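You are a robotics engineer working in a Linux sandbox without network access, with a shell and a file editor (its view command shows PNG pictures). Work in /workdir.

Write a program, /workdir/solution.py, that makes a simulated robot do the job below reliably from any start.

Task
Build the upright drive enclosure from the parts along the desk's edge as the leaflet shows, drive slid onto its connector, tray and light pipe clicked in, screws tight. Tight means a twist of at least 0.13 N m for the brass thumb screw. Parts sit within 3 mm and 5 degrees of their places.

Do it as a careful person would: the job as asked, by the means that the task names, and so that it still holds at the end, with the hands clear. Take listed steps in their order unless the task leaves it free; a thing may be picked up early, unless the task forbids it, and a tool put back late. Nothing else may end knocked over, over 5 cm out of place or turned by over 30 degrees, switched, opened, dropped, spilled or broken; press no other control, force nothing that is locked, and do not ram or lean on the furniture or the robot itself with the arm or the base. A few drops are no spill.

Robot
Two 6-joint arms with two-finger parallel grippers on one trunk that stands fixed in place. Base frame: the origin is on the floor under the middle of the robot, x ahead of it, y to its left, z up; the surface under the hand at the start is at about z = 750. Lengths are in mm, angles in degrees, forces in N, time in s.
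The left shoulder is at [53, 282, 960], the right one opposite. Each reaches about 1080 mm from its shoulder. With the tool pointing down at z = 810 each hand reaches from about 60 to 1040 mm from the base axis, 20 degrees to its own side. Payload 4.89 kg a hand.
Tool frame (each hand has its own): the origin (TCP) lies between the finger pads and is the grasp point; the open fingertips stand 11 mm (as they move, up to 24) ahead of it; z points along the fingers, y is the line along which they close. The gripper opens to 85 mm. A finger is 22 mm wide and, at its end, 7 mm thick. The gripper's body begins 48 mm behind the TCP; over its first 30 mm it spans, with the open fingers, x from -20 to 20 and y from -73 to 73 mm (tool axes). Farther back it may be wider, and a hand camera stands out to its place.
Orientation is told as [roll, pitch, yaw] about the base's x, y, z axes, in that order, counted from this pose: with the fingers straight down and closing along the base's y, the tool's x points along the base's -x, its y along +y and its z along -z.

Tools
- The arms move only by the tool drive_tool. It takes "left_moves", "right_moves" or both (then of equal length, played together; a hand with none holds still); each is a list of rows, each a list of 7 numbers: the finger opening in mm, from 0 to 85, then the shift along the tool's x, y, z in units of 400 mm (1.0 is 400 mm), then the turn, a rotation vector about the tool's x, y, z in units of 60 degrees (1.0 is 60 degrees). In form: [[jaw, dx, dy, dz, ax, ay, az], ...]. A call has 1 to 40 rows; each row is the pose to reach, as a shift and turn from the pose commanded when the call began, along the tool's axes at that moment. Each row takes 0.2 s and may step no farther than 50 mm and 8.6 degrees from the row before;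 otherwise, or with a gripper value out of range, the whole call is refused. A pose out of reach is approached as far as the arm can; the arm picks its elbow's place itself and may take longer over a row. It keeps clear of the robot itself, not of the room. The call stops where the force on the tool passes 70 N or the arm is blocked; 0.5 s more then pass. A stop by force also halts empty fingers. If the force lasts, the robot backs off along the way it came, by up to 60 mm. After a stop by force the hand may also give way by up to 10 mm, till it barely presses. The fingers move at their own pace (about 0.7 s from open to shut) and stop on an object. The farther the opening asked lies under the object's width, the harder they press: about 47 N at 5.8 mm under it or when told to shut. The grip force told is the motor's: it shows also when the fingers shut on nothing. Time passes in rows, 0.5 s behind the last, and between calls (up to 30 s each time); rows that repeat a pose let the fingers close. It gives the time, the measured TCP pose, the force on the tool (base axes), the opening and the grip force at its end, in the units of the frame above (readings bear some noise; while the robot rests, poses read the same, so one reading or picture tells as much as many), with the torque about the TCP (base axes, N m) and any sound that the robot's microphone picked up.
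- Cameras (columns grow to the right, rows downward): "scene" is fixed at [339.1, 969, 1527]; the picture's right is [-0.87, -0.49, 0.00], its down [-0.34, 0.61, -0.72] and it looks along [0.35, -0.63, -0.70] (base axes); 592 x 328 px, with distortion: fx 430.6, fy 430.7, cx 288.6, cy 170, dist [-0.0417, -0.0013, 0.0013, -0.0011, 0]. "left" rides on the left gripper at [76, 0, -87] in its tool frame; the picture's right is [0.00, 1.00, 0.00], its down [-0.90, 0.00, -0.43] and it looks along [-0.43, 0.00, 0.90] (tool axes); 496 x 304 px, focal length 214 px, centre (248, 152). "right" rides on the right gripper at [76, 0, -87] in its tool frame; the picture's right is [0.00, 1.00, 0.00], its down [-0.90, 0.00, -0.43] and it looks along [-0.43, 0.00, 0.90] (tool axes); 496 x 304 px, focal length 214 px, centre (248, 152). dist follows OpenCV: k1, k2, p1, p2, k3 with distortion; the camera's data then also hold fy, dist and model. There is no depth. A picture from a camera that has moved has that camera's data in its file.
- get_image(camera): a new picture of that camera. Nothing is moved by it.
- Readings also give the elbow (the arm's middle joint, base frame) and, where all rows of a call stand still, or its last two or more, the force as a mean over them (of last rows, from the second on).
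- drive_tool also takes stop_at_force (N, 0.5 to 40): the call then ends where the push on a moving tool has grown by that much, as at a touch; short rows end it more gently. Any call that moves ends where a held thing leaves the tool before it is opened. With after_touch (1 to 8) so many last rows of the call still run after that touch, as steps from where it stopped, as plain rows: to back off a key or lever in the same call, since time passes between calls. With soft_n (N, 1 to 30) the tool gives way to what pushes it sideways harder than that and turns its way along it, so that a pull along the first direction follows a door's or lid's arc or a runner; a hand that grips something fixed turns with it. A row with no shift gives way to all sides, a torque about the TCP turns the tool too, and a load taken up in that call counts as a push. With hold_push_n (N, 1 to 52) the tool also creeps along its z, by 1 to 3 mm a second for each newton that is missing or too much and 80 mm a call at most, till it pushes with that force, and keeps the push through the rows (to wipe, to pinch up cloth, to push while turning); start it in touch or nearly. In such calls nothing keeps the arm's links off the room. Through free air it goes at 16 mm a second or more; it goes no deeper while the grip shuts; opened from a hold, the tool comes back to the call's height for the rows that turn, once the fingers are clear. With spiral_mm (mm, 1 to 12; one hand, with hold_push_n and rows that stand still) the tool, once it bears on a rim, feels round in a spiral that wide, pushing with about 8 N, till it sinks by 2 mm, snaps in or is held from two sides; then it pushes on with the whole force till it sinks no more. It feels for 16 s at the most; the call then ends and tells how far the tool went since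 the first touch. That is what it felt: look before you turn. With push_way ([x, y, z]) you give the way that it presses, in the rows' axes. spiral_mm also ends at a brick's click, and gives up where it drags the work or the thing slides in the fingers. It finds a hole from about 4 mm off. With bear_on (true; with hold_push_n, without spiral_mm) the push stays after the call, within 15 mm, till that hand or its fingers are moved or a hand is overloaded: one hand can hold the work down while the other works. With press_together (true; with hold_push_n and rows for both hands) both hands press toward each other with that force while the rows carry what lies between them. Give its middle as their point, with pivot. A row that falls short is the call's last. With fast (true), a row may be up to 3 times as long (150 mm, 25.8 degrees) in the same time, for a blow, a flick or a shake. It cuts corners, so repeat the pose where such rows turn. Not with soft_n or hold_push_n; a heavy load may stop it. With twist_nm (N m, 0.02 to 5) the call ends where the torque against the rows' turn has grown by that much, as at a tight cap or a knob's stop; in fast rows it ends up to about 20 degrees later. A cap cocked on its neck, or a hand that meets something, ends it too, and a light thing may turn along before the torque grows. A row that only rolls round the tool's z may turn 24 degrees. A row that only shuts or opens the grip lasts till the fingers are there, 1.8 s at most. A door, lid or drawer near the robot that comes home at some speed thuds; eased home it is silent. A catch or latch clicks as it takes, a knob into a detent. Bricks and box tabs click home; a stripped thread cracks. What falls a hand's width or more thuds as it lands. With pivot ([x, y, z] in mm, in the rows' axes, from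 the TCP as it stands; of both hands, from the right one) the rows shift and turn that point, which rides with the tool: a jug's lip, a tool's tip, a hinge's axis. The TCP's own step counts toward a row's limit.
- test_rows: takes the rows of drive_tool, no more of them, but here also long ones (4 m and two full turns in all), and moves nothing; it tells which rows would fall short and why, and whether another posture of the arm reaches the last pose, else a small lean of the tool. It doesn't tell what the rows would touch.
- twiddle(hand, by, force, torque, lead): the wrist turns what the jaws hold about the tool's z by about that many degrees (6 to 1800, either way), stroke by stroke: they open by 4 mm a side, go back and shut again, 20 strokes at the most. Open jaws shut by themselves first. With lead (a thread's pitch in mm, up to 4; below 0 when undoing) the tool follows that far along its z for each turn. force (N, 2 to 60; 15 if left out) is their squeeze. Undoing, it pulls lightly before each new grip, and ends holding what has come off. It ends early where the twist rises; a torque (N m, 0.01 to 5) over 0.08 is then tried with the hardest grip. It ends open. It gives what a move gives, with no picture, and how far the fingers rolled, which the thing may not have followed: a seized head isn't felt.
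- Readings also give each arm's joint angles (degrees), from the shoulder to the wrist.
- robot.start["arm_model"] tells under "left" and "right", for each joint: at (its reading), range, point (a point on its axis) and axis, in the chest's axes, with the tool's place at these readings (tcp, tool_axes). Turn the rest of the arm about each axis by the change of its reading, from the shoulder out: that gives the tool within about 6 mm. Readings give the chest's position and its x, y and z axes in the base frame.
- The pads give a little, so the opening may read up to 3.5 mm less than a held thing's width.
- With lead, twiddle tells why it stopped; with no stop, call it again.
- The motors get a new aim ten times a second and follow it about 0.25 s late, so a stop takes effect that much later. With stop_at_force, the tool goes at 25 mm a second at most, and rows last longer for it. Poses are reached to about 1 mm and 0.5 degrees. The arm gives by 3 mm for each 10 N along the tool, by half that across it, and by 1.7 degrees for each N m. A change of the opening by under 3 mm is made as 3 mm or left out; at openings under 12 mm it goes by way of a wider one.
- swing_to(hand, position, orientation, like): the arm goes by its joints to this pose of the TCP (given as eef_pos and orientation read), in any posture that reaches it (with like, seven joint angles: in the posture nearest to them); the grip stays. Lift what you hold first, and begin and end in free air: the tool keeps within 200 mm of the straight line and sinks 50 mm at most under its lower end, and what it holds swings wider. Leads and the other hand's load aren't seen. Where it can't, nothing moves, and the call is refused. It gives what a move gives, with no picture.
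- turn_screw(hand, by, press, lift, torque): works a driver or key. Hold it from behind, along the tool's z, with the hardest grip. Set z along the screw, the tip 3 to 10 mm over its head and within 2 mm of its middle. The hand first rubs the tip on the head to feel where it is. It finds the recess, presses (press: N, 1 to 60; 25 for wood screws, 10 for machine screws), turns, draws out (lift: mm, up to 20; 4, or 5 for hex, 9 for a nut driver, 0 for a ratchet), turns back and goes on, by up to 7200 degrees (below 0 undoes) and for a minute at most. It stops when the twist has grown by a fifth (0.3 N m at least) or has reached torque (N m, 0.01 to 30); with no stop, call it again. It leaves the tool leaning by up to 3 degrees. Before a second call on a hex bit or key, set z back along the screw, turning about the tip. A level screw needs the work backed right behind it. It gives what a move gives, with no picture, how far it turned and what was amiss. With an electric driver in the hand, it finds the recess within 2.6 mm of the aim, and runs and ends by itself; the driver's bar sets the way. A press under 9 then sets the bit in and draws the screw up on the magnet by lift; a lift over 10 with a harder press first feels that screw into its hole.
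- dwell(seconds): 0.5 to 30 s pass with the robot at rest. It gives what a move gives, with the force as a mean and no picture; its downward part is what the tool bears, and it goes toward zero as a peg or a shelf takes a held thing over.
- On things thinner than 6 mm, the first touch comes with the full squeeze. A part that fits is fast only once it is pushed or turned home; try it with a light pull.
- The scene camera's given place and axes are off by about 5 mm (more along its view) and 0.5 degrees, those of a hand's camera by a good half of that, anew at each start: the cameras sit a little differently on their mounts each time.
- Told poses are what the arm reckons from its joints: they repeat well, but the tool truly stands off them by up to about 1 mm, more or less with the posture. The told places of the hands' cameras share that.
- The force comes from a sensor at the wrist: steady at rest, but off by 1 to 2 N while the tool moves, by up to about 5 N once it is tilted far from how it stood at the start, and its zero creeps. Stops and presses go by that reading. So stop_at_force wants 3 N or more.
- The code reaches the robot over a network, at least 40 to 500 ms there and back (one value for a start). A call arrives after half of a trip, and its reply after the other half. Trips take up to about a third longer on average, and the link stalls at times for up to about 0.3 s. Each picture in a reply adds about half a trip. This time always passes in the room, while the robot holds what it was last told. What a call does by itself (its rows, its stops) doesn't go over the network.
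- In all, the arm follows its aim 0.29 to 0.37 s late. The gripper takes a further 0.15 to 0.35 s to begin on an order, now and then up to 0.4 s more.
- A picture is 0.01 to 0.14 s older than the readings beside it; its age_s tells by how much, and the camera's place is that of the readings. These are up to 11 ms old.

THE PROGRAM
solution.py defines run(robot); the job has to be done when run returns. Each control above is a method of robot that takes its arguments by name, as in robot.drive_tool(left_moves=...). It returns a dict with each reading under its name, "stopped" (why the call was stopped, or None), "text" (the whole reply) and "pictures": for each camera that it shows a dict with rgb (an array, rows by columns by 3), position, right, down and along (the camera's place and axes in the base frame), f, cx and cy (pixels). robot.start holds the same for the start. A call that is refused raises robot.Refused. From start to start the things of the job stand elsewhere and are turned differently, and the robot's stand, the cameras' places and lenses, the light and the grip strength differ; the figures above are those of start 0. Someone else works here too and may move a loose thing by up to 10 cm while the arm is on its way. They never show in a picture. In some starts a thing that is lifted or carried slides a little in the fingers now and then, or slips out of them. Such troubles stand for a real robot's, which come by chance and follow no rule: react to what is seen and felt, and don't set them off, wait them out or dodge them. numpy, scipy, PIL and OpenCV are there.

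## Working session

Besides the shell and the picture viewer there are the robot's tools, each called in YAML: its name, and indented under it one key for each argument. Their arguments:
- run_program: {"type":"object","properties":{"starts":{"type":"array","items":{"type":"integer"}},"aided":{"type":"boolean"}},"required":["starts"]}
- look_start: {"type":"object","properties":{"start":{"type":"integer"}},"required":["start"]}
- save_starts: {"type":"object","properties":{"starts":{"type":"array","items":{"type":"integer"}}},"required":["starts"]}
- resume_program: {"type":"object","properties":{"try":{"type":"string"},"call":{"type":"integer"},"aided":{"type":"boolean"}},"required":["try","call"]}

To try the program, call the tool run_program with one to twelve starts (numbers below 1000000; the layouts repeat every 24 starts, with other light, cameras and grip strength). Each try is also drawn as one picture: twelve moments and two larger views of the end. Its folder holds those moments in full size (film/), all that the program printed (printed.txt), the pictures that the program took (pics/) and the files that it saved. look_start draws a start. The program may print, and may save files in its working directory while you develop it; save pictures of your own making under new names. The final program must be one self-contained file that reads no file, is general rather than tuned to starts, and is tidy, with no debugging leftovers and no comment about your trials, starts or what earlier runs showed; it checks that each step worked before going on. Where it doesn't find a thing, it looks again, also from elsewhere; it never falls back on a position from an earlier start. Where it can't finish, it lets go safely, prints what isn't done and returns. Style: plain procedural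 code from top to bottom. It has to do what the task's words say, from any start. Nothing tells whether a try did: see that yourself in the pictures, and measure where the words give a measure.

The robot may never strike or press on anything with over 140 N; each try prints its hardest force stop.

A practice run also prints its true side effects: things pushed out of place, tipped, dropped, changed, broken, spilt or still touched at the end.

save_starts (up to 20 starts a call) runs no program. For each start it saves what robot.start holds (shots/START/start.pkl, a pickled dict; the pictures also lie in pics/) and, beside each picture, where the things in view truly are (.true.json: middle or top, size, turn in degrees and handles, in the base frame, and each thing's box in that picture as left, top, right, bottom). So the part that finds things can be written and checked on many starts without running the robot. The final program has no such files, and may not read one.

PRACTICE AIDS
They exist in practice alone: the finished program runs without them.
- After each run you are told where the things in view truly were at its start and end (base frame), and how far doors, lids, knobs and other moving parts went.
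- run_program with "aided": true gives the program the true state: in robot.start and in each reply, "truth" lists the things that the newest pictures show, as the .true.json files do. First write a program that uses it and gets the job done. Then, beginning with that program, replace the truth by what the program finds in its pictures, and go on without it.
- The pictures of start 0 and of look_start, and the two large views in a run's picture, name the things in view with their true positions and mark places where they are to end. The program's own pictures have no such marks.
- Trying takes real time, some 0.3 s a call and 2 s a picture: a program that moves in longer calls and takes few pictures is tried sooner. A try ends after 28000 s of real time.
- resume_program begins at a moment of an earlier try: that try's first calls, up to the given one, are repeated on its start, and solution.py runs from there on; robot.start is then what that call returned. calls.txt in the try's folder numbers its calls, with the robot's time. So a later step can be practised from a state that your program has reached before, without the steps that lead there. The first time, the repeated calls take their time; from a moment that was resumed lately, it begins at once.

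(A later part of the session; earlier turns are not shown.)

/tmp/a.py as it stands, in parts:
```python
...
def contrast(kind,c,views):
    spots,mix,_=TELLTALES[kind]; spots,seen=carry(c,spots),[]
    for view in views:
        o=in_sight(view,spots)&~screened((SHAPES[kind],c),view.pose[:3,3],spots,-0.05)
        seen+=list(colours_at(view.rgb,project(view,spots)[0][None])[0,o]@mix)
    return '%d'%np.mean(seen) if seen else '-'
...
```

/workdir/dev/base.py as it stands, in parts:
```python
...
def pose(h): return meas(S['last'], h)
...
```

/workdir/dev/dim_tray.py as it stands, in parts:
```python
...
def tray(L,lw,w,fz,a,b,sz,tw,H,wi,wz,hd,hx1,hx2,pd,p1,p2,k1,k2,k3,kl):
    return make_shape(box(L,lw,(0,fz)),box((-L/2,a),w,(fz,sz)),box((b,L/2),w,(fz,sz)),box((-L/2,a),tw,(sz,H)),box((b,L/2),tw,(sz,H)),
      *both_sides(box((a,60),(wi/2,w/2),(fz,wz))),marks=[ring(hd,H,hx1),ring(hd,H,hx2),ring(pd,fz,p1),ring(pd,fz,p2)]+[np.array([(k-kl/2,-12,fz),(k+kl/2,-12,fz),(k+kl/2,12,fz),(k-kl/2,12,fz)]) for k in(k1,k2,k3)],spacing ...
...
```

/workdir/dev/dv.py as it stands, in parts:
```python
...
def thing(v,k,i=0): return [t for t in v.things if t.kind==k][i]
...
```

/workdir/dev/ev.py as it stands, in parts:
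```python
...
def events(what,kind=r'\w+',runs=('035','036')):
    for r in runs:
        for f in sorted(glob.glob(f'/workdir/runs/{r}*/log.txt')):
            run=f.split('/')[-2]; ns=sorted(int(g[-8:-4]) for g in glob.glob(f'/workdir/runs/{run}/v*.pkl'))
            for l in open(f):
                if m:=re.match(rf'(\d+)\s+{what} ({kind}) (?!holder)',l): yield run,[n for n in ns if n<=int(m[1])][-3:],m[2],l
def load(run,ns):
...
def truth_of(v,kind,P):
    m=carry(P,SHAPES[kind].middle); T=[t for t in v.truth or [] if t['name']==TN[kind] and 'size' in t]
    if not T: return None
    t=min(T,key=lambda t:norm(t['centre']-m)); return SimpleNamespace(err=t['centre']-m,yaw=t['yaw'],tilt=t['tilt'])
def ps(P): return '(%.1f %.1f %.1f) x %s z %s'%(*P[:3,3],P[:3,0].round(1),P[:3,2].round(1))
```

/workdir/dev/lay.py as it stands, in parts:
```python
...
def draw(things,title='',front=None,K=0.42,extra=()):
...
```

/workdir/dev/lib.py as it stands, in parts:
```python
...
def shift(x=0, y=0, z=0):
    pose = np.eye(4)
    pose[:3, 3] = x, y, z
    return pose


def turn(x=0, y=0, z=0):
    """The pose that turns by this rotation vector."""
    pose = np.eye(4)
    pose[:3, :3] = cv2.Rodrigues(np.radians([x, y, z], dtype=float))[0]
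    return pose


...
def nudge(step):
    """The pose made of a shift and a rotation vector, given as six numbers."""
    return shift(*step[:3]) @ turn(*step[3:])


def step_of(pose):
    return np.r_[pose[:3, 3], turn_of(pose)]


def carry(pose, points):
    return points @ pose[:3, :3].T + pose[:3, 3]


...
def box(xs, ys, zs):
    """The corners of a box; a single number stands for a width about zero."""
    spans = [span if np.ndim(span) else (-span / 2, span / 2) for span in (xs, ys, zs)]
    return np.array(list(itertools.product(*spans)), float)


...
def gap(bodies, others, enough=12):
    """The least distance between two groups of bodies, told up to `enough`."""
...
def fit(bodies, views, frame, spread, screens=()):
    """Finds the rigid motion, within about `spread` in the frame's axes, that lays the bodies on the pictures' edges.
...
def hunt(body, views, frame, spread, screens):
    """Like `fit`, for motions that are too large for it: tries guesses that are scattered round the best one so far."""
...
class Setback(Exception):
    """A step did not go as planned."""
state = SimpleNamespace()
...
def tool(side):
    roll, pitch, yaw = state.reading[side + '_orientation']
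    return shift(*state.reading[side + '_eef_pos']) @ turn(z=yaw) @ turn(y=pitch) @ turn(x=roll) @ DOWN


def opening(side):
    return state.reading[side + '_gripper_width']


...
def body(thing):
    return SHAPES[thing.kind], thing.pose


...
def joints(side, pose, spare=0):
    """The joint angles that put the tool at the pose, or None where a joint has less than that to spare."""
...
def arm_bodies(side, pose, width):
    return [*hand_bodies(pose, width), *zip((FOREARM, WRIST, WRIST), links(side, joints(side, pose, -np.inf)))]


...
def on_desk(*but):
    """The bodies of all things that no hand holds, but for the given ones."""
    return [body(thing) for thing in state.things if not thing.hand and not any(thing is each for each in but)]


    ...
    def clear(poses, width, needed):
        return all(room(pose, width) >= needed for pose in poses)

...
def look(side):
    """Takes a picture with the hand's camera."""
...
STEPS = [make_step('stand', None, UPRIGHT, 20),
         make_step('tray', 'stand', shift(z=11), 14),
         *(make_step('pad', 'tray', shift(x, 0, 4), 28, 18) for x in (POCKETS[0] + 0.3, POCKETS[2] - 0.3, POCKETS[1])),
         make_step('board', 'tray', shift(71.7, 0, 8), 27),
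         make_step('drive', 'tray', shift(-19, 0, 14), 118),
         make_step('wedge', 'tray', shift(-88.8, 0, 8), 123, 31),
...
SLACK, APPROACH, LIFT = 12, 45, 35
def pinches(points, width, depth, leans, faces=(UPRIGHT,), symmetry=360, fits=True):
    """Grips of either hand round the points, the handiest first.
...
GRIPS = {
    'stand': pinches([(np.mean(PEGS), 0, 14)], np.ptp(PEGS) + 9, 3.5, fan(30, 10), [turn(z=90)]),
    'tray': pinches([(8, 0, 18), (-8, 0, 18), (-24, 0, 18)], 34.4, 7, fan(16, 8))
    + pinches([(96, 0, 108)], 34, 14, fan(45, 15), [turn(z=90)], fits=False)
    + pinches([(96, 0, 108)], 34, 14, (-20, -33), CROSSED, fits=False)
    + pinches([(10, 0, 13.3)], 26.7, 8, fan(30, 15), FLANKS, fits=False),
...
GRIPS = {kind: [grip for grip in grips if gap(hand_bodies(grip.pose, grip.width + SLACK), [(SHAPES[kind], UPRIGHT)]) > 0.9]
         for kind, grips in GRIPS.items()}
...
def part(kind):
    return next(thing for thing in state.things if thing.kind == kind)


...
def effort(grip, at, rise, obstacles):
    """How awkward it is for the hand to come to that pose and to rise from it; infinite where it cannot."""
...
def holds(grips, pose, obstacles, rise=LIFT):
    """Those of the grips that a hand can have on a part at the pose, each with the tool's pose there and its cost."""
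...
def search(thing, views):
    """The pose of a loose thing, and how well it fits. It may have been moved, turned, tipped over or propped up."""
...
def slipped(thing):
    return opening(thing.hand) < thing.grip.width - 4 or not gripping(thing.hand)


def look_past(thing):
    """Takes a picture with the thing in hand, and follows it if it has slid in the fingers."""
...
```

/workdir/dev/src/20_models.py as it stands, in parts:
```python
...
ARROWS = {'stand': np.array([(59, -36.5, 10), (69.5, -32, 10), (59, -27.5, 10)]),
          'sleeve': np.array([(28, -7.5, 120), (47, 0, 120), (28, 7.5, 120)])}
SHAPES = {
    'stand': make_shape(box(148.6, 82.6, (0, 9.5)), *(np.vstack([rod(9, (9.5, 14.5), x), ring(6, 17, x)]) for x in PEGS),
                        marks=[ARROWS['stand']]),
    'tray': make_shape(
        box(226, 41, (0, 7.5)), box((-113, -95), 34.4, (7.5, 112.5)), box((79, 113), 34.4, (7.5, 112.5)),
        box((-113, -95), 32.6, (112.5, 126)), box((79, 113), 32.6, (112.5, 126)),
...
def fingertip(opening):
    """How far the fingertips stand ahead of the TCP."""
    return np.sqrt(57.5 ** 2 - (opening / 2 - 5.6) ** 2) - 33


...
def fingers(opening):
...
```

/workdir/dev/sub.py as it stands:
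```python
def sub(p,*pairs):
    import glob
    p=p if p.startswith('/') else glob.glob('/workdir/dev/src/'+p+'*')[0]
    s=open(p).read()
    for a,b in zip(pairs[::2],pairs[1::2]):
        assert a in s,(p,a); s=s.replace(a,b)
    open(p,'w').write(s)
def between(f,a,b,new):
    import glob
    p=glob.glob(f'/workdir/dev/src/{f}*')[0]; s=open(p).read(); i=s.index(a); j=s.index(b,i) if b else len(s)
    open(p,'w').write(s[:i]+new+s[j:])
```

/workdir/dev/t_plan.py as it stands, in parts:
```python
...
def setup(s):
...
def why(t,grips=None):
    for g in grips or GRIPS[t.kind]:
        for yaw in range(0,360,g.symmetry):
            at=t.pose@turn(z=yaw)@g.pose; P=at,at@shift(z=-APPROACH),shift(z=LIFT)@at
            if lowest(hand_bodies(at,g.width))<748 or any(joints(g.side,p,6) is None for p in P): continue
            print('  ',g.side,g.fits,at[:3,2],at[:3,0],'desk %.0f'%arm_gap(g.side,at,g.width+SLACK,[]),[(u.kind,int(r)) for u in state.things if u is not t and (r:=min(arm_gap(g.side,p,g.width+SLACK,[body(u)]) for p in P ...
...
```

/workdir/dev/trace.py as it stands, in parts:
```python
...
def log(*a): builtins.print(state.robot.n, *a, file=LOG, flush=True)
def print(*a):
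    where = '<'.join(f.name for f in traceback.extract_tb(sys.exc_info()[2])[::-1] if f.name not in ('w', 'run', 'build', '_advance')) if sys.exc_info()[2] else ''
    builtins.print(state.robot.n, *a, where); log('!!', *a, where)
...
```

```bash
cd /workdir && cat > /tmp/e.py <<'EOF'
from sub import sub, between
between('40',"# Spots that tell","\n\ndef likeness",'''# Spots that tell a part's ends apart, the mix of colours in which they stand out, and the levels that leave it open.
TELLTALES = {'stand': (ARROWS['stand'].mean(axis=0, keepdims=True), (1, -1, 0), (20, 50)),
             'sleeve': (ARROWS['sleeve'].mean(axis=0, keepdims=True), (1, -1, 0), (20, 50)),
             'drive': (box(70, (-13, -13), (45, 80)), (1, 1, 1), (200, 440)),
             'board': (box((-6.5, -6.5), 20, (64, 84)), (-1, 2, -1), (10, 32))}
''')
sub('40',"""    def contrast(candidate):
        spots, mix, least = TELLTALES[kind]""","""    def contrast(candidate):
        spots, mix, levels = TELLTALES[kind]""","if seen else least","if seen else levels[candidate is pose]")
between('80',"def look_past","def line_up",'''def look_past(thing):
    """Takes a picture with the thing in hand, and follows it if it has slid down or swung in the fingers."""
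    if slipped(thing):
        raise Setback(f'the {thing.kind} has left the hand')
    side, screens = thing.hand, on_desk()
    view, across = look(side), tool(side)[:3, 1]
    pads = shift(*carry(tool(side), np.array([0, 0, fingertip(opening(side)) - 8])))
    pads = pads @ turn(z=np.degrees(np.arctan2(-across[0], across[1])))
    match = fit([body(thing)], [view], pads, (0.4, 0.2, 0.4, 0.2, 0.4, 0.2), screens)[1]
    slide, better = hunt(body(thing), [view], pads, (0.5, 0.05, min(6, SHAPES[thing.kind].radius / 12), 0.05, 3, 0.05), screens)
    if better > max(0.45, match + 0.12):
        thing.pose = slide @ thing.pose
        thing.in_hand = inv(tool(side)) @ thing.pose
    view.hand.append(body(thing))
    return view


''')
EOF
dev/py /tmp/e.py
cat > dev/t_hand.py <<'EOF'
from ev import *
lib.slipped=lambda t:False; _h=lib.hunt; _f=lib.fit; R=[]
def h(*a): n=len(R); r=_h(*a); del R[n:]; R.append(r[1]); R.append(step_of(inv(a[2])@r[0]@a[2])[[0,2,4]].round(1)); return r
def f(*a): r=_f(*a); R.append(r[1]); return r
lib.hunt=h; lib.fit=f; n=0; t0=time.time()
for i,(run,ns,k,l) in enumerate(events('inhand',*sys.argv[2:3])):
    if i%2!=int(sys.argv[1]): continue
    v,=load(run,ns[-1:]); t=next(t for t in state.things if t.hand); tr=truth_of(v,k,t.pose)
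    if not tr or k=='board' and norm(tr.err[:2])>4.5: continue
    lib.look=lambda s:v; lib.tool=lambda s:t.pose@inv(t.in_hand); lib.opening=lambda s:v.w; R.clear(); b=t.pose; look_past(t); n+=1
    if b is not t.pose or norm(tr.err)>2.5 or R[1]>R[0]+.09: print(run,ns[-1],k,'%.2f %.2f'%tuple(R[:2]),R[2],'err',tr.err.round(1),*(['APPLIED',truth_of(v,k,t.pose).err.round(1)] if b is not t.pose else []),flush=True)
print(n,time.time()-t0)
EOF
(dev/py dev/t_hand.py 0 > /tmp/h0.txt 2>&1 &); sleep 2; dev/py dev/t_hand.py 1 > /tmp/h1.txt 2>&1; sleep 10; cat /tmp/h0.txt /tmp/h1.txt | sed 's/  */ /g' | sort -k3,3 -k1,1
```

```text
166 155.708922624588
166 163.2267348766327
035_start0 333 board 0.57 0.69 [ 1.7 -5.1 4.9] err [ 0.1 0.5 -0.4] APPLIED [0.1 2.1 4.4]
035_start10 470 board 0.62 0.79 [ 1.2 -2.6 4.5] err [0.2 0.6 0.2] APPLIED [0.4 2.6 2.5]
035_start11 334 board 0.58 0.76 [ 1.2 -5.5 3.9] err [-0.2 0.5 -3.3] APPLIED [-0. 2.1 2. ]
035_start3 357 board 0.50 0.66 [ 1.5 -3.5 5.2] err [ 0.3 -0.2 0.1] APPLIED [1. 1.8 3.2]
035_start9 447 board 0.55 0.71 [ 1.7 -3.1 3.6] err [0.2 1.2 0.1] APPLIED [0.6 1.9 3. ]
036_start13 468 board 0.46 0.82 [ 0.4 -5.8 4.7] err [ 0.4 -0.1 -3.9] APPLIED [0.5 2.9 1.6]
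036_start13 491 board 0.52 0.79 [ 0.8 -0.2 -2.1] err [ 2.6 -0.1 -0.5] APPLIED [ 0.3 -0.1 -0.2]
036_start13 663 board 0.40 0.50 [-1. -1.5 -1.9] err [-0.4 -0.3 -1. ]
036_start14 351 board 0.54 0.71 [ 0.5 -19.2 -4.3] err [-0.6 -0.3 0.4] APPLIED [ 0. -3.8 19.6]
036_start17 311 board 0.27 0.46 [ 0. 1.9 -1.2] err [ 0.1 -0.3 0.8] APPLIED [ 0.6 -1.1 -1.2]
036_start19 329 board 0.43 0.56 [ 0.9 1.5 -9.3] err [ 0.2 -1.2 -1.5] APPLIED [ 4.2 -7.4 -3.9]
036_start20 404 board 0.48 0.64 [-1.7 0.1 -4.5] err [ 0.6 -3.4 1.2] APPLIED [ 1. -5. 0.6]
036_start20 419 board 0.60 0.67 [-0.1 -0.2 5.8] err [-3.4 1.4 1.4]
036_start20 553 board 0.47 0.58 [-0.4 1.8 -9.9] err [ 0.8 -4. 1.7]
036_start20 568 board 0.58 0.62 [ 0.2 -0.8 5.1] err [-2.5 1.2 2. ]
036_start23 328 board 0.42 0.63 [ 2.6 -3.3 3.5] err [-0.8 0.2 0.4] APPLIED [-0.4 0.1 3.6]
035_start0 157 pad 0.41 0.58 [ 4.3 -3.9 -3. ] err [-0.2 0.8 0.5] APPLIED [ 0.1 -4.1 4.7]
035_start0 281 pad 0.38 0.48 [ 1.5 -1.7 -2.4] err [ 0.1 -0.1 0.5]
035_start1 208 pad 0.34 0.51 [ 3.4 -5. -5.9] err [-0.7 1.1 -0.2] APPLIED [-1.9 5.4 5.1]
035_start10 321 pad 0.59 0.75 [ 4.4 -5.4 -2.7] err [0.3 0.4 0.9] APPLIED [0.2 5.3 6.4]
035_start10 402 pad 0.29 0.46 [-0.1 -1.8 -8.4] err [-0.6 0.9 -0. ] APPLIED [-2.2 0.9 2.4]
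035_start10 56 pad 0.48 0.77 [ 3.8 -4.8 -3.4] err [ 0.6 0.1 -0.2] APPLIED [-3.8 0. 4.8]
035_start11 143 pad 0.47 0.70 [ 3.4 -4.2 -3.3] err [-0.1 -0.4 -0.5] APPLIED [ 0.1 -4.4 3.8]
035_start11 284 pad 0.51 0.79 [ 2.8 -4.8 -4. ] err [-0.1 0. -0.6] APPLIED [-3.5 -0.1 4.2]
035_start3 211 pad 0.40 0.50 [ 3.4 -1.8 -0.4] err [-0.3 0.5 0.2]
035_start3 295 pad 0.39 0.66 [ 1.9 -4.2 -4.1] err [-0.3 -0.2 -0.8] APPLIED [-2.8 0.3 3.4]
035_start4 226 pad 0.32 0.63 [ 2. -1.8 2.8] err [-0.5 0.8 -0.4] APPLIED [-1.4 1.9 1.2]
035_start4 279 pad 0.58 0.72 [ 2.2 -3.1 -2. ] err [-0.3 0.1 0.5] APPLIED [-2.4 -1.4 3.5]
035_start5 218 pad 0.45 0.63 [ 4.1 -4.8 -1.1] err [-0.3 0.3 -0.8] APPLIED [-2.7 3.9 4. ]
035_start7 239 pad 0.60 0.73 [ 3.6 -4.4 -2.5] err [-0.1 -0.2 -0.2] APPLIED [-0.3 -4.2 4.3]
035_start7 310 pad 0.46 0.69 [ 2.2 -3.6 -4.1] err [ 0.7 -0.4 0.2] APPLIED [-2.2 -0.5 3.9]
035_start8 100 pad 0.49 0.77 [ 2.1 -2.6 0.4] err [ 0.2 -0.1 0.7] APPLIED [-0.7 -1.8 3.3]
035_start8 329 pad 0.52 0.76 [ 2.7 -4.6 -4.1] err [ 0.8 -0.2 -0.2] APPLIED [-2.5 -0.4 4.4]
035_start9 379 pad 0.39 0.58 [ 2.8 -3.4 -2.6] err [-0.3 -0.5 -0. ] APPLIED [-3.3 1.1 3.5]
036_start12 161 pad 0.41 0.63 [ 3.9 -5. -2.8] err [0.2 0. 0.7] APPLIED [ 0.4 -4.4 5.9]
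036_start12 292 pad 0.34 0.63 [ 3.3 -2.7 0.6] err [ 0.1 -0.9 -0. ] APPLIED [-3.1 -1.3 2.6]
036_start13 411 pad 0.58 0.72 [ 2. -3.6 -4.5] err [-0.1 0.2 -0.3] APPLIED [-2.7 -0.1 3.3]
036_start13 73 pad 0.42 0.79 [ 2.2 -4.5 -4.9] err [-0.3 -0.2 0.3] APPLIED [-3.3 -0.3 4.8]
036_start14 242 pad 0.60 0.76 [ 3.7 -3.8 -3.2] err [ 0.7 -0.2 0.9] APPLIED [-0.3 4. 4.8]
036_start14 293 pad 0.33 0.55 [ 2.3 -3.8 -5.7] err [ 0.3 -0.9 1. ] APPLIED [-2.8 -1.6 4.7]
036_start15 222 pad 0.46 0.74 [ 3.4 -4.5 -1.7] err [ 0. -0.1 -1.2] APPLIED [ 0.2 -3.8 3.4]
036_start15 294 pad 0.51 0.78 [ 2.9 -5.4 -5.7] err [-0.2 0.3 -0.6] APPLIED [-4. 0.2 4.8]
036_start15 48 pad 0.48 0.81 [ 2.4 -2.8 0.2] err [-0. 0. -1.] APPLIED [-2.5 -0.1 1.8]
036_start15 71 pad 0.46 0.76 [ 2.3 -4.2 -5.4] err [0.7 0.5 0.1] APPLIED [-2.5 0.3 4.2]
036_start16 191 pad 0.21 0.38 [ 0.8 -1.7 -5.5] err [-0.3 0.1 -1.4]
036_start16 285 pad 0.36 0.60 [ 4. -4.5 -3. ] err [-0.3 -0.3 0.7] APPLIED [-0.8 -4.8 5.3]
036_start16 333 pad 0.50 0.72 [ 2.8 -4.6 -3.7] err [-0.1 -0.1 -0.3] APPLIED [-3.5 0.4 4.3]
036_start17 206 pad 0.39 0.54 [ 4. -4.5 -2.4] err [ 0.8 -0.6 -0.2] APPLIED [ 1.9 -5. 4.4]
036_start17 256 pad 0.33 0.58 [ 2.3 -5.2 -5.7] err [ 0.7 -1.1 0.1] APPLIED [-2.5 -1.8 5.2]
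036_start17 56 pad 0.34 0.53 [ 2.6 -4. -3.3] err [ 0. -0.2 0.5] APPLIED [-3.1 -0.4 4.5]
036_start17 73 pad 0.38 0.66 [ 1.9 -3.9 -5.1] err [ 0.2 -0.5 0.6] APPLIED [-2.4 -0.7 4.5]
036_start18 120 pad 0.48 0.62 [ 2.6 -2.5 -1.8] err [-0. -0.3 1.1] APPLIED [ 0. -3.3 3.7]
036_start18 200 pad 0.50 0.72 [ 3.5 -4.1 -1.6] err [-0. -0.9 0.6] APPLIED [-0.1 3. 4.8]
036_start18 302 pad 0.41 0.60 [ 3.2 -4.7 -4. ] err [0.4 0. 0.2] APPLIED [-3.4 -0.3 4.9]
036_start19 173 pad 0.51 0.63 [ 2.4 -2.9 -1.9] err [ 0. -1.5 -1.1] APPLIED [ 1.7 -3.7 1.8]
036_start19 233 pad 0.44 0.56 [ 2.7 -2.2 -1.2] err [-0.3 -1.2 -0.8]
036_start20 337 pad 0.41 0.75 [ 3.3 -5.3 -4.9] err [ 0.6 -0.1 -0.4] APPLIED [-3.3 -1.1 4.9]
036_start22 213 pad 0.46 0.69 [ 3. -4. -3.7] err [-0.6 0.2 -0.9] APPLIED [ 0.1 -3.4 3.3]
036_start22 267 pad 0.44 0.68 [ 2.9 -4.6 -5.2] err [-0.3 0.5 -1.5] APPLIED [-3.9 -0.2 3.1]
036_start23 159 pad 0.38 0.59 [ 2.8 -3.2 -0.8] err [ 0.2 0.7 -0.2] APPLIED [ 0.5 -2.3 3. ]
036_start23 212 pad 0.46 0.67 [ 3.6 -4.4 -3.2] err [ 0.2 0.1 -0. ] APPLIED [0.1 4.4 4.5]
036_start23 271 pad 0.30 0.56 [ 3.7 -5.1 -4.8] err [-0.7 0.7 0. ] APPLIED [-5.2 0.5 5.3]
035_start3 693 pipe 0.36 0.45 [ 0.7 -0.6 -3. ] err [0.7 0.4 0.2]
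035_start7 652 pipe 0.61 0.71 [2.7 0.2 1.1] err [ 0.3 -0.4 0.5]
035_start8 760 pipe 0.40 0.54 [ 0.4 -1.2 -6.2] err [0.6 0.7 0.2] APPLIED [-0.8 0.1 0.5]
035_start9 769 pipe 0.44 0.62 [ 1.3 -0.8 -4.8] err [-0.1 0.9 -0. ] APPLIED [-0.9 -1.1 0. ]
036_start12 734 pipe 0.37 0.54 [ 0.8 -0.7 -3.7] err [ 0.1 -1.1 -0. ] APPLIED [-1.4 -1.2 0.1]
036_start17 715 pipe 0.29 0.39 [ 0.7 -0.8 -4.3] err [ 0.9 -1.2 -0.2]
036_start22 637 pipe 0.49 0.57 [-0.1 -0.7 -1.6] err [-0.7 0.4 -2.4]
035_start2 100 rail 0.86 0.84 [ 0. 0.3 -0.3] err [-0.6 0.6 3.2]
036_start18 515 rail 0.68 0.79 [ 0.8 2.3 -0.9] err [0.4 0.7 2.6]
036_start19 453 rail 0.65 0.79 [ 1. -4.5 -1.4] err [-0.1 -0.2 -1.2] APPLIED [-0.4 1. 3.3]
036_start19 467 rail 0.64 0.76 [-0.6 -3.7 -1.9] err [-0.7 0.1 -1.1]
035_start0 632 screw 0.26 0.30 [ 0.5 -0.9 -4.4] err [-5. 9.4 0.7]
035_start0 699 screw 0.33 0.44 [ 1. 0.2 -4.9] err [ 0.2 -1. 1. ]
035_start0 719 screw 0.02 0.15 [ 1.7 -0.8 -19.5] err [ -0.6 0.3 -24.8]
035_start0 792 screw 0.57 0.67 [ 1.8 -2.5 -2.4] err [-0.1 0.4 -0.2]
035_start10 732 screw 0.59 0.68 [ 1.8 -2.4 0.3] err [-0.1 0.7 -0.6]
035_start11 582 screw 0.60 0.70 [ 1.8 -2.2 -3. ] err [-0.3 0.6 0.3]
035_start8 684 screw 0.52 0.64 [ 1.7 -2.4 -1.2] err [ 0.8 -0.1 0.2] APPLIED [-1.2 -0.2 2.6]
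035_start9 713 screw 0.65 0.74 [ 1.6 -2. -1.6] err [0.6 0.9 0. ]
036_start12 650 screw 0.68 0.78 [ 1.8 -2.2 -2.5] err [-0.4 -0.2 0.7]
036_start12 688 screw 0.58 0.69 [ 1.8 -2.3 -2.9] err [-0.7 -0.4 0.3]
036_start14 557 screw 0.59 0.68 [ 1.9 -2.2 -2.6] err [-0.3 -0.2 -0.2]
036_start18 587 screw 0.56 0.66 [ 1.8 -1.9 -1. ] err [0.2 0. 0.5]
036_start19 604 screw 0.59 0.58 [ 0.9 -1. -1.3] err [-0.7 -0.4 10.7]
036_start19 609 screw 0.57 0.56 [ 0.3 0.1 -1. ] err [ 0.1 0.6 11.3]
036_start19 619 screw 0.63 0.63 [ 0. 0.5 -1.4] err [ 0.4 0.1 10.8]
036_start19 629 screw 0.60 0.62 [ 0.2 0.2 -1.2] err [-0.2 -0.3 11.2]
035_start1 256 sleeve 0.48 0.67 [ 0.6 -1. 2.9] err [-1.2 0.2 -4.4] APPLIED [ 0.2 -0. 0.4]
035_start1 268 sleeve 0.18 0.63 [ -2.5 -16.2 1.4] err [ -3.5 -1. -18.3] APPLIED [-0. -0.8 -0.2]
035_start8 646 sleeve 0.10 0.74 [ 1.3 -5.3 -0.5] err [ 0.8 -0. -4.3] APPLIED [0.7 1.7 0.9]
035_start9 636 sleeve 0.54 0.75 [ 1.4 -3.5 -0.1] err [ 0.1 0.3 -3.9] APPLIED [ 1. 1.5 -0.4]
036_start16 164 sleeve 0.32 0.57 [ 1.2 -0.6 4.3] err [-2.5 1.4 -5.2] APPLIED [-0.8 -0.1 0.7]
036_start19 51 stand 0.68 0.60 [0.2 0. 1.1] err [-1.2 -2.9 -0.3]
035_start2 247 tray 0.39 0.55 [-0. -2.1 -3.4] err [-0.1 -1.9 -3.3] APPLIED [-0.1 0.7 -0.6]
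035_start4 122 tray 0.51 0.61 [2.7 1.5 4. ] err [-0.7 0.5 0.9]
035_start5 99 tray 0.46 0.59 [-0.1 -2.9 -2.3] err [-0.8 0.5 -0.5] APPLIED [-2.6 0.4 2.4]
035_start9 166 tray 0.62 0.72 [ 0.7 -4.1 -4.9] err [ 2.3 1. -0.6]
036_start12 101 tray 0.39 0.60 [2.9 0.9 3.7] err [-0.3 0.1 0.1] APPLIED [-0.2 -0.4 -1. ]
036_start13 130 tray 0.47 0.67 [-0.2 -2.8 -4.1] err [-0.2 -2.9 -3.7] APPLIED [-0.2 0.3 -0.1]
036_start14 104 tray 0.45 0.60 [1.6 2.1 3.7] err [ 0. -1. 0.3] APPLIED [ 1.2 -1.1 -2.1]
036_start20 189 tray 0.42 0.62 [ 0. -6.3 1.6] err [-0.5 0.6 -6.1] APPLIED [-0.2 -0.7 -0. ]
036_start13 784 wedge 0.48 0.63 [ 1.8 -6.7 5.3] err [ 0.1 -0. -3. ] APPLIED [-0.1 2.6 3.5]
```

```bash
cd /workdir && cat > /tmp/e.py <<'EOF'
from sub import sub, between
between('30',"def hunt",None,'''def hunt(body, views, frame, spread, screens):
    """Like `fit`, for motions that are too large for it: tries guesses that are scattered round the best one so far."""
    (shape, pose), leader = body, (np.eye(4), 0)
    for step in [np.zeros(6), *np.random.default_rng(0).normal(0, 0.75, (50, 6)) * spread]:
        guess = leader[0] @ frame @ nudge(step) @ inv(frame)
        motion, match = fit([(shape, guess @ pose)], views, guess @ frame, np.divide(spread, 3), screens)
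        oddity = norm(step_of(inv(frame) @ motion @ guess @ frame) / spread) ** 2
        leader = max(leader, (motion @ guess, match - 0.012 * oddity), key=score_of)
    return leader


''')
between('80',"def look_past","def line_up",'''def look_past(thing):
    """Takes a picture with the thing in hand. A large one shows whether it has slid down or swung in the fingers."""
    if slipped(thing):
        raise Setback(f'the {thing.kind} has left the hand')
    side = thing.hand
    view, across = look(side), tool(side)[:3, 1]
    if thing.kind in ('tray', 'drive', 'sleeve'):
        pads = shift(*carry(tool(side), np.array([0, 0, fingertip(opening(side)) - 8])))
        pads = pads @ turn(z=np.degrees(np.arctan2(-across[0], across[1])))
        _, match = fit([body(thing)], [view], pads, (0.4, 0.2, 0.4, 0.2, 0.4, 0.2), on_desk())
        slide, better = hunt(body(thing), [view], pads, (1.2, 0.2, 8, 0.2, 4, 0.2), on_desk())
        if better > max(0.42, match + 0.12):
            thing.pose = slide @ thing.pose
            thing.in_hand = inv(tool(side)) @ thing.pose
    view.hand.append(body(thing))
    return view


''')
EOF
dev/py /tmp/e.py; (dev/py dev/t_hand.py 0 'tray|drive|sleeve' > /tmp/h0.txt 2>&1 &); sleep 2; dev/py dev/t_hand.py 1 'tray|drive|sleeve' > /tmp/h1.txt 2>&1; sleep 10; cat /tmp/h0.txt /tmp/h1.txt | sed 's/  */ /g' | sort -k3,3 -k1,1; dev/lg 036_start13 467 479 | cut -c1-150;  dev/lg 036_start15 415 424 'track|STOCK' | cut -c1-250;  grep -h "confirm tray False" runs/036*/log.txt
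```

```text
43 79.73088383674622
44 80.12503981590271
035_start1 256 sleeve 0.48 0.67 [ 0.6 -1. 2.9] err [-1.2 0.2 -4.4] APPLIED [0.2 0.1 0.3]
035_start1 268 sleeve 0.18 0.54 [ -2.1 -16.4 1.4] err [ -3.5 -1. -18.3] APPLIED [-0.4 -0.8 -0.1]
035_start8 646 sleeve 0.10 0.71 [ 0.5 -5.2 -0.6] err [ 0.8 -0. -4.3] APPLIED [0.8 1. 0.9]
035_start9 636 sleeve 0.54 0.74 [ 0.8 -3.2 -0.3] err [ 0.1 0.3 -3.9] APPLIED [ 0.6 1.2 -0.7]
036_start16 164 sleeve 0.32 0.55 [ 1.1 -0.6 4.3] err [-2.5 1.4 -5.2] APPLIED [-0.6 0. 0.7]
035_start2 247 tray 0.39 0.54 [-0. -1.9 -3.2] err [-0.1 -1.9 -3.3] APPLIED [-0.2 0.6 -0.8]
035_start5 99 tray 0.46 0.59 [-0.3 -2.6 -2.3] err [-0.8 0.5 -0.5] APPLIED [-2.3 0.5 2.2]
035_start9 166 tray 0.62 0.69 [ 0.5 -4.1 -5. ] err [ 2.3 1. -0.6]
036_start12 101 tray 0.39 0.55 [2.1 1.1 3.5] err [-0.3 0.1 0.1] APPLIED [ 0.1 -0.3 -1.2]
036_start13 130 tray 0.47 0.65 [-0.1 -2.9 -4.2] err [-0.2 -2.9 -3.7] APPLIED [-0.2 0.3 0. ]
036_start14 104 tray 0.45 0.57 [ 0.9 -0.3 3.4] err [ 0. -1. 0.3] APPLIED [ 1.6 -1. 0.3]
036_start20 189 tray 0.42 0.61 [-0. -6.2 1.4] err [-0.5 0.6 -6.1] APPLIED [-0.4 -0.5 -0.1]
467 . <genexpr>>fit_in>travel r 12 [689.5 -87.0 905.8] [0.0 0.1 92.3] F [0.0 -0.2 0.0] w 29.9
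468 inhand board [ 1.1 -0. 0.8 -0. -0.3 -0. ] 0.46 [ 1.3 -0. 1.3 0. 0.6 -0. ] 0.68 moved [ 2.1 0. -1.3 0. -0.6 0. ] APPLIED TRUE-mid [ 0.3 1.6 -2.6] y
468 confirm tray True [ 0.2 0. 0.5 0.1 -0. 0. ] 0.73 [ 0.2 -0.1 0.8 0. -0. -0. ] 0.73 [ 0. 0. -0. -0. 0. -0.] 0.59
469 . fit_in>line_up>settle r 2 [689.0 -89.3 899.9] [0.4 -0.3 92.4] F [-0.3 0.5 0.1] w 29.9
470 . fit_in>line_up>settle r 1 [689.0 -89.7 899.7] [0.1 -0.6 92.3] F [0.0 0.1 0.1] w 29.9
471 . fit_in>line_up>settle r 1 [690.0 -90.2 900.6] [0.1 -0.6 92.3] F [-0.3 0.0 -0.2] w 29.9
472 . fit_in>line_up>settle r 1 [689.1 -89.5 899.2] [0.1 -0.6 92.3] F [0.3 0.1 -0.3] w 29.9
473 . fit_in>line_up>settle r 1 [689.7 -90.3 901.2] [0.1 -0.6 92.3] F [-0.4 0.0 -0.1] w 29.9
474 . fit_in>line_up>settle r 1 [689.7 -90.1 900.0] [0.1 -0.6 92.3] F [0.0 0.1 -0.4] w 29.9
475 . fit_in>sink>feel r 13 [689.4 -90.1 896.3] [0.1 -0.6 92.3] F [-0.2 0.4 0.7] w 29.9 stop 4: force
476 inhand board [ 0. -0. 0. 0. 0. -0.] 0.74 [ 0.8 -0. 0.6 0. -0.1 -0. ] 0.74 moved [ 0. -0. 0. -0. -0. 0.] TRUE-mid [ 0.6 1. -2.1] yaw 2 tilt 89
477 . fit_in>sink>press r 8 hold=10 spir=3 [688.8 -87.7 896.2] [-0.8 0.4 90.9] F [1.3 -4.3 9.9] w 29.9 the right tool went since the first touch: [-0.
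478 . fit_in>sink>press r 8 hold=1 [687.6 -86.4 897.0] [-0.3 -0.3 91.9] F [0.6 -0.4 0.3] w 29.9
479 . fit_in>sink>feel r 12 [687.8 -86.3 897.0] [-0.1 -0.3 91.9] F [0.0 -0.6 0.8] w 29.9 stop 3: force
419 STOCK 669 sleeve [859. 191. 751.] leaflet [839. 580. 750.] board [ 879. -270. 750.] rail [707. 264. 754.] wedge [ 750. -282. 754.] parts holder [ 752. -236. 750.] drive [781. 236. 754.] 
423 track tray 0.28 moved [ 0. 0. 0. 0. -0. 0.] (724.6 4.3 760.7 yaw 89.6 up [-0. -0.1]) TRUE-mid [ 2.6 11.7 -0.7] yaw 95 tilt 0
423 !! Setback: the tray is not where it was. track<track<inspect<advance<advance<<genexpr>
350  confirm tray False [ 0.2  0.   0.1  0.  -0.  -0.5] 0.23 [ 0.3 -1.9  0.3  0.  -0.  -0.5] 0.24
484  confirm tray False [ 1.6  0.2  0.1  0.  -0.1  1.2] 0.43 [ 0.9  5.4  1.9 -0.  -0.1  1.6] 0.61
627  confirm tray False [ 0.6  0.2  0.3  0.  -0.1  0.7] 0.40 [-0.2  4.9  2.9 -0.   0.   0.8] 0.55
```

```bash
cd /workdir && grep -E "REHEARSE|SITE|MOVE" runs/036_start23/log.txt | sed 's/  */ /g' | cut -c1-170; grep -c "REHEARSE.*inf" runs/036_start*/log.txt | tr '\n' ' '; echo; python3 - <<'EOF'
import re,glob,collections
C=collections.defaultdict(list)
for f in sorted(glob.glob('/workdir/runs/03[56]*/log.txt')):
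    k=None;n=0
    for l in open(f):
        if 'MOVE' in l or '!!' in l:
            if k and did: C[k].append(str(n)+('!' if 'not go in' in l else ''))
            m=re.search(r'MOVE \w+ : (\w+)',l); k=m and m[1]; n=0; did=0
        if 'sink>feel' in l: did=1
        if 'spir=' in l: n+=1
for k,v in C.items(): print(k,collections.Counter(v))
EOF
```

```text
33 REHEARSE (862.0 30.0 750.0 yaw -90.0 up [0. 0.]) inf
33 REHEARSE (862.0 30.0 750.0 yaw 90.0 up [0. 0.]) inf
33 REHEARSE (866.0 0.0 750.0 yaw -90.0 up [0. 0.]) inf
33 REHEARSE (828.0 150.0 750.0 yaw -80.0 up [0. 0.]) inf
33 REHEARSE (844.0 144.0 750.0 yaw -90.0 up [0. 0.]) inf
33 REHEARSE (844.0 -164.0 750.0 yaw 90.0 up [0. 0.]) inf
33 REHEARSE (866.0 0.0 750.0 yaw 90.0 up [0. 0.]) inf
33 REHEARSE (876.0 132.0 750.0 yaw -110.0 up [0. 0.]) inf
33 REHEARSE (828.0 164.0 750.0 yaw -80.0 up [0. 0.]) inf
33 REHEARSE (876.0 132.0 750.0 yaw 70.0 up [0. 0.]) inf
33 REHEARSE (810.0 180.0 750.0 yaw 90.0 up [0. 0.]) inf
33 REHEARSE (810.0 180.0 750.0 yaw -90.0 up [0. 0.]) inf
33 REHEARSE (808.0 196.0 750.0 yaw -90.0 up [0. 0.]) inf
33 REHEARSE (816.0 186.0 750.0 yaw -80.0 up [0. 0.]) inf
33 REHEARSE (816.0 196.0 750.0 yaw -80.0 up [0. 0.]) inf
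33 REHEARSE (820.0 196.0 750.0 yaw -80.0 up [0. 0.]) inf
33 SITE (862.0 30.0 750.0 yaw -90.0 up [0. 0.])
33 MOVE stand : rail (919.5 -92.9 753.7 yaw 4.0 up [ 0. -0.]) right z [ 0.3 0. -1. ] at [28.2 0. 29.5] -> (740.0 -468.0 754.0 yaw 90.0 up [0. 0.])
50 MOVE stand : pipe (865.4 3.3 757.0 yaw 39.0 up [-90. 0.]) right z [-0.9 0. -0.4] at [21.5 0. 9.8] -> (738.3 39.0 756.5 yaw -150.0 up [-90. 0.])
72 MOVE stand : stand (903.0 159.3 749.5 yaw -70.0 up [-0.2 1.5]) left z [ 0. 0. -1.] at [-10.5 -0. 29.6] 
101 MOVE tray : tray (879.6 -246.4 749.7 yaw -93.4 up [-0.1 -0.1]) right z [-0.1 0. -1. ] at [10.5 0. 35.6] 
138 MOVE pad : pad (711.8 -24.0 749.4 yaw 38.1 up [0. 0.]) left z [ 0.1 0. -1. ] at [ 0.6 0. 31.4] 
189 MOVE pad : pad (692.6 -184.5 749.6 yaw 70.0 up [0. 0.]) left z [ 0.1 0. -1. ] at [ 0.6 0. 31.4] 
249 MOVE pad : pad (704.1 -251.2 749.2 yaw 54.5 up [0. 0.]) right z [ 0.1 0. -1. ] at [ 0.6 0. 31.4] 
303 MOVE board : board (763.3 -328.5 753.2 yaw -89.9 up [-2.1 0.2]) right z [-0.2 0. -1. ] at [ -3. 0. 105.3] 
348 MOVE drive : drive (726.9 167.7 753.7 yaw -88.3 up [-0. -0.]) left z [ 0.3 0. -0.9] at [-4.1 0. 97.3] 
420 MOVE wedge : wedge (762.6 -280.6 753.1 yaw 89.8 up [-0. -0.]) left z [-0.7 0. -0.7] at [ 9.3 0. 115.8] 
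463 MOVE rail : rail (740.0 -468.0 754.0 yaw -90.0 up [0. 0.]) right z [ 0.5 0. -0.9] at [-4.7 0. 29.7] 
runs/036_start12/log.txt:0 runs/036_start13/log.txt:0 runs/036_start14/log.txt:8 runs/036_start15/log.txt:0 runs/036_start16/log.txt:0 runs/036_start17/log.txt:0 runs/036_start18/log.txt:0 runs/036_start19/log.txt:0 runs/036_start20/log.txt:0 runs/036_start21/log.txt:0 runs/036_start22/log.txt:0 runs/036_start23/log.txt:16 
tray Counter({'0': 22})
pad Counter({'0': 63})
board Counter({'0': 11, '1': 7, '4!': 5})
drive Counter({'0': 18})
wedge Counter({'0': 18})
rail Counter({'0': 16, '1': 2})
sleeve Counter({'0': 17})
screw Counter({'0': 26, '1': 7})
pipe Counter({'0': 15, '1': 1})
```

```bash
cd /workdir; python3 - <<'EOF'
import re,glob,numpy as np
for f in sorted(glob.glob('/workdir/runs/03[56]*/log.txt')):
    k=None
    for l in open(f):
        if m:=re.search(r'MOVE \w+ : (\w+)',l): k=m[1]; P=[]
        if m:=re.search(r'track tray.*\((\S+) (\S+) (\S+) yaw (\S+)',l): T=np.array(m.groups(),float)
        if k=='board' and 'sink>' in l: P.append(np.array(re.search(r'\[(.*?)\]',l)[1].split(','),float)); F=l
        if k=='board' and 'fit_in>let_go>set' in l and len(P)>1:
            a=np.radians(T[3]); d=P[-1]-P[0]; print(f.split('/')[-2],l.split()[0],'dx %.1f dy %.1f dz %.1f'%(d[0]*np.cos(a)+d[1]*np.sin(a),-d[0]*np.sin(a)+d[1]*np.cos(a),d[2]))
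EOF
cat > /tmp/a.py <<'EOF'
from t_plan import *
def mark(run,n):
    d=pickle.load(open(glob.glob(f'runs/{run}/mark_{n}_*.pkl')[0],'rb')); vars(state).update(d)
    state.things=[SimpleNamespace(**dict(t,step=None if t['step'] is None else STEPS[t['step']])) for t in d['things']]
mark('036_start23',499); state.spare=6; t=part('sleeve'); print(ps(t.pose),t.pose[2]); why(t)
cv2.imwrite('v/a.png',draw(state.things,front=state.front,K=.7))
setup(23); t=part('sleeve'); print(ps(t.pose),t.pose[2],ps(part('leaflet').pose)); print(len(list(holds(GRIPS['sleeve'],t.pose,on_desk(t)))))
EOF
dev/py /tmp/a.py | sed 's/  */ /g'
```

```text
035_start11 341 dx -0.1 dy -1.5 dz -0.2
035_start7 379 dx 1.3 dy 0.1 dz -20.6
035_start9 458 dx 6.0 dy -3.5 dz -20.2
036_start14 357 dx -0.3 dy -0.0 dz -20.3
036_start18 376 dx -0.1 dy -1.8 dz -20.1
036_start19 332 dx 0.0 dy -0.1 dz -20.3
036_start23 342 dx -0.9 dy -0.8 dz -21.5
(925,297,-9) [ 0. -0.07 1. 751.89]
 left True [-0.01 -0.07 -1. ] [-0.99 0.15 -0. ] desk 12 [('leaflet', -24)]
 left True [ 0.16 -0.09 -0.98] [-0.98 0.14 -0.17] desk 12 [('leaflet', -27)]
 left True [-0.01 -0.07 -1. ] [-0.99 0.15 -0. ] desk 12 [('leaflet', -25)]
 left True [ 0.33 -0.12 -0.94] [-0.93 0.12 -0.34] desk 12 [('leaflet', -26)]
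 left True [-0.18 -0.04 -0.98] [-0.97 0.16 0.17] desk 12 [('leaflet', -24)]
 left True [ 0.16 -0.09 -0.98] [-0.98 0.14 -0.17] desk 12 [('leaflet', -26)]
 left True [ 0.16 -0.09 -0.98] [-0.98 0.14 -0.17] desk 12 [('leaflet', -6)]
 left True [ 0.49 -0.13 -0.86] [-0.86 0.1 -0.5 ] desk 12 [('leaflet', -27)]
 left True [ 0.33 -0.12 -0.94] [-0.93 0.12 -0.34] desk 12 [('leaflet', -25)]
 left True [ 0.33 -0.12 -0.94] [-0.93 0.12 -0.34] desk 12 [('leaflet', -18)]
 left True [ 0.63 -0.15 -0.76] [-0.76 0.07 -0.64] desk 12 [('leaflet', -28)]
 left True [ 0.49 -0.13 -0.86] [-0.86 0.1 -0.5 ] desk 12 [('leaflet', -24)]
 left True [ 0.49 -0.13 -0.86] [-0.86 0.1 -0.5 ] desk 12 [('leaflet', -27)]
 left True [ 0.63 -0.15 -0.76] [-0.76 0.07 -0.64] desk 12 [('leaflet', -21)]
 left False [-0.01 -0.07 -1. ] [-0.99 0.15 -0. ] desk 12 [('leaflet', -23)]
 left False [ 0.33 -0.12 -0.94] [-0.93 0.12 -0.34] desk 12 [('leaflet', -14)]
 left False [ 0.33 -0.12 -0.94] [-0.93 0.12 -0.34] desk 12 [('leaflet', -5)]
 left False [ 0.63 -0.15 -0.76] [-0.76 0.07 -0.64] desk 12 [('leaflet', -13)]
 left False [ 0.9 0.44 -0.04] [ 0.44 -0.89 0.06] desk -69 []
 left False [ 0.9 0.44 -0.04] [-0.44 0.89 -0.06] desk -69 []
(925,297,-9) [ 0. -0.07 1. 751.99] (840,577,-81)
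2
```

```bash
cd /workdir && cat >> dev/t_plan.py <<'EOF'
def mark(run,n):
    d=pickle.load(open(glob.glob(f'runs/{run}/mark_{n}_*.pkl')[0],'rb')); vars(state).update(d)
    state.things=[SimpleNamespace(**dict(t,step=None if t['step'] is None else STEPS[t['step']])) for t in d['things']]
EOF
cat > /tmp/a.py <<'EOF'
from t_plan import *
mark('036_start23',499); state.spare=6; t=part('sleeve'); L=[body(part('leaflet'))]; print(ps(L[0][1]))
for x in -75,-90,-102:
  for g in pinches([(x,0,106)],40.5,16,range(-20,71,10)):
    at=t.pose@g.pose; P=at,at@shift(z=-APPROACH),shift(z=LIFT)@at
    if any(joints(g.side,p,6) is None for p in P): continue
    print(x,g.side,at[:3,2].round(1),at[:3,0].round(1),[int(min(gap([arm_bodies(g.side,p,52)[i]],L,60) for p in P)) for i in range(5)],'%.0f'%effort(g,at,LIFT,on_desk(t)))
EOF
dev/py /tmp/a.py | sed 's/  */ /g'
```

```text
(844,550,-81)
-75 left [-0. -0.1 -1. ] [-1. 0.2 -0. ] [-23, 4, 60, 60, 28] inf
-75 left [-0.2 -0. -1. ] [-1. 0.2 0.2] [-26, -4, 60, 60, 10] inf
-75 left [ 0.2 -0.1 -1. ] [-1. 0.1 -0.2] [-17, 10, 60, 60, 47] inf
-75 left [ 0.3 -0.1 -0.9] [-0.9 0.1 -0.3] [-14, 15, 60, 60, 60] inf
-75 left [ 0.5 -0.1 -0.9] [-0.9 0.1 -0.5] [-13, 29, 60, 60, 60] inf
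-75 left [ 0.6 -0.1 -0.8] [-0.8 0.1 -0.6] [-13, 42, 60, 60, 60] inf
-75 left [ 0.8 -0.2 -0.6] [-0.6 0. -0.8] [-13, 57, 60, 60, 60] inf
-75 left [ 0.9 -0.2 -0.5] [-0.5 0. -0.9] [-15, 56, 60, 60, 60] inf
-75 left [ 0.9 -0.2 -0.3] [-0.3 -0. -0.9] [-15, 33, 60, 60, 60] inf
-90 left [-0. -0.1 -1. ] [-1. 0.2 -0. ] [-12, 9, 60, 60, 36] inf
-90 left [-0.2 -0. -1. ] [-1. 0.2 0.2] [-17, 2, 60, 60, 16] inf
-90 left [ 0.2 -0.1 -1. ] [-1. 0.1 -0.2] [-12, 12, 60, 60, 56] inf
-90 left [ 0.3 -0.1 -0.9] [-0.9 0.1 -0.3] [-11, 24, 60, 60, 60] inf
-90 left [ 0.5 -0.1 -0.9] [-0.9 0.1 -0.5] [-11, 39, 60, 60, 60] inf
-90 left [ 0.6 -0.1 -0.8] [-0.8 0.1 -0.6] [-11, 53, 60, 60, 60] inf
-90 left [ 0.8 -0.2 -0.6] [-0.6 0. -0.8] [-11, 60, 60, 60, 60] inf
-90 left [ 0.9 -0.2 -0.5] [-0.5 0. -0.9] [-11, 60, 60, 60, 60] inf
-90 left [ 0.9 -0.2 -0.3] [-0.3 -0. -0.9] [-14, 40, 60, 60, 60] inf
-102 left [-0. -0.1 -1. ] [-1. 0.2 -0. ] [-9, 10, 60, 60, 42] inf
-102 left [-0.2 -0. -1. ] [-1. 0.2 0.2] [-8, 9, 60, 60, 23] inf
-102 left [ 0.2 -0.1 -1. ] [-1. 0.1 -0.2] [-9, 18, 60, 60, 60] inf
-102 left [-0.3 -0. -0.9] [-0.9 0.2 0.3] [-13, 0, 56, 60, 3] inf
-102 left [ 0.3 -0.1 -0.9] [-0.9 0.1 -0.3] [-8, 32, 60, 60, 60] inf
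-102 left [ 0.5 -0.1 -0.9] [-0.9 0.1 -0.5] [-7, 46, 60, 60, 60] inf
-102 left [ 0.6 -0.1 -0.8] [-0.8 0.1 -0.6] [-6, 60, 60, 60, 60] inf
-102 left [ 0.8 -0.2 -0.6] [-0.6 0. -0.8] [-6, 60, 60, 60, 60] inf
-102 left [ 0.9 -0.2 -0.5] [-0.5 0. -0.9] [-8, 60, 60, 60, 60] inf
-102 left [ 0.9 -0.2 -0.3] [-0.3 -0. -0.9] [-11, 41, 60, 60, 60] inf
```

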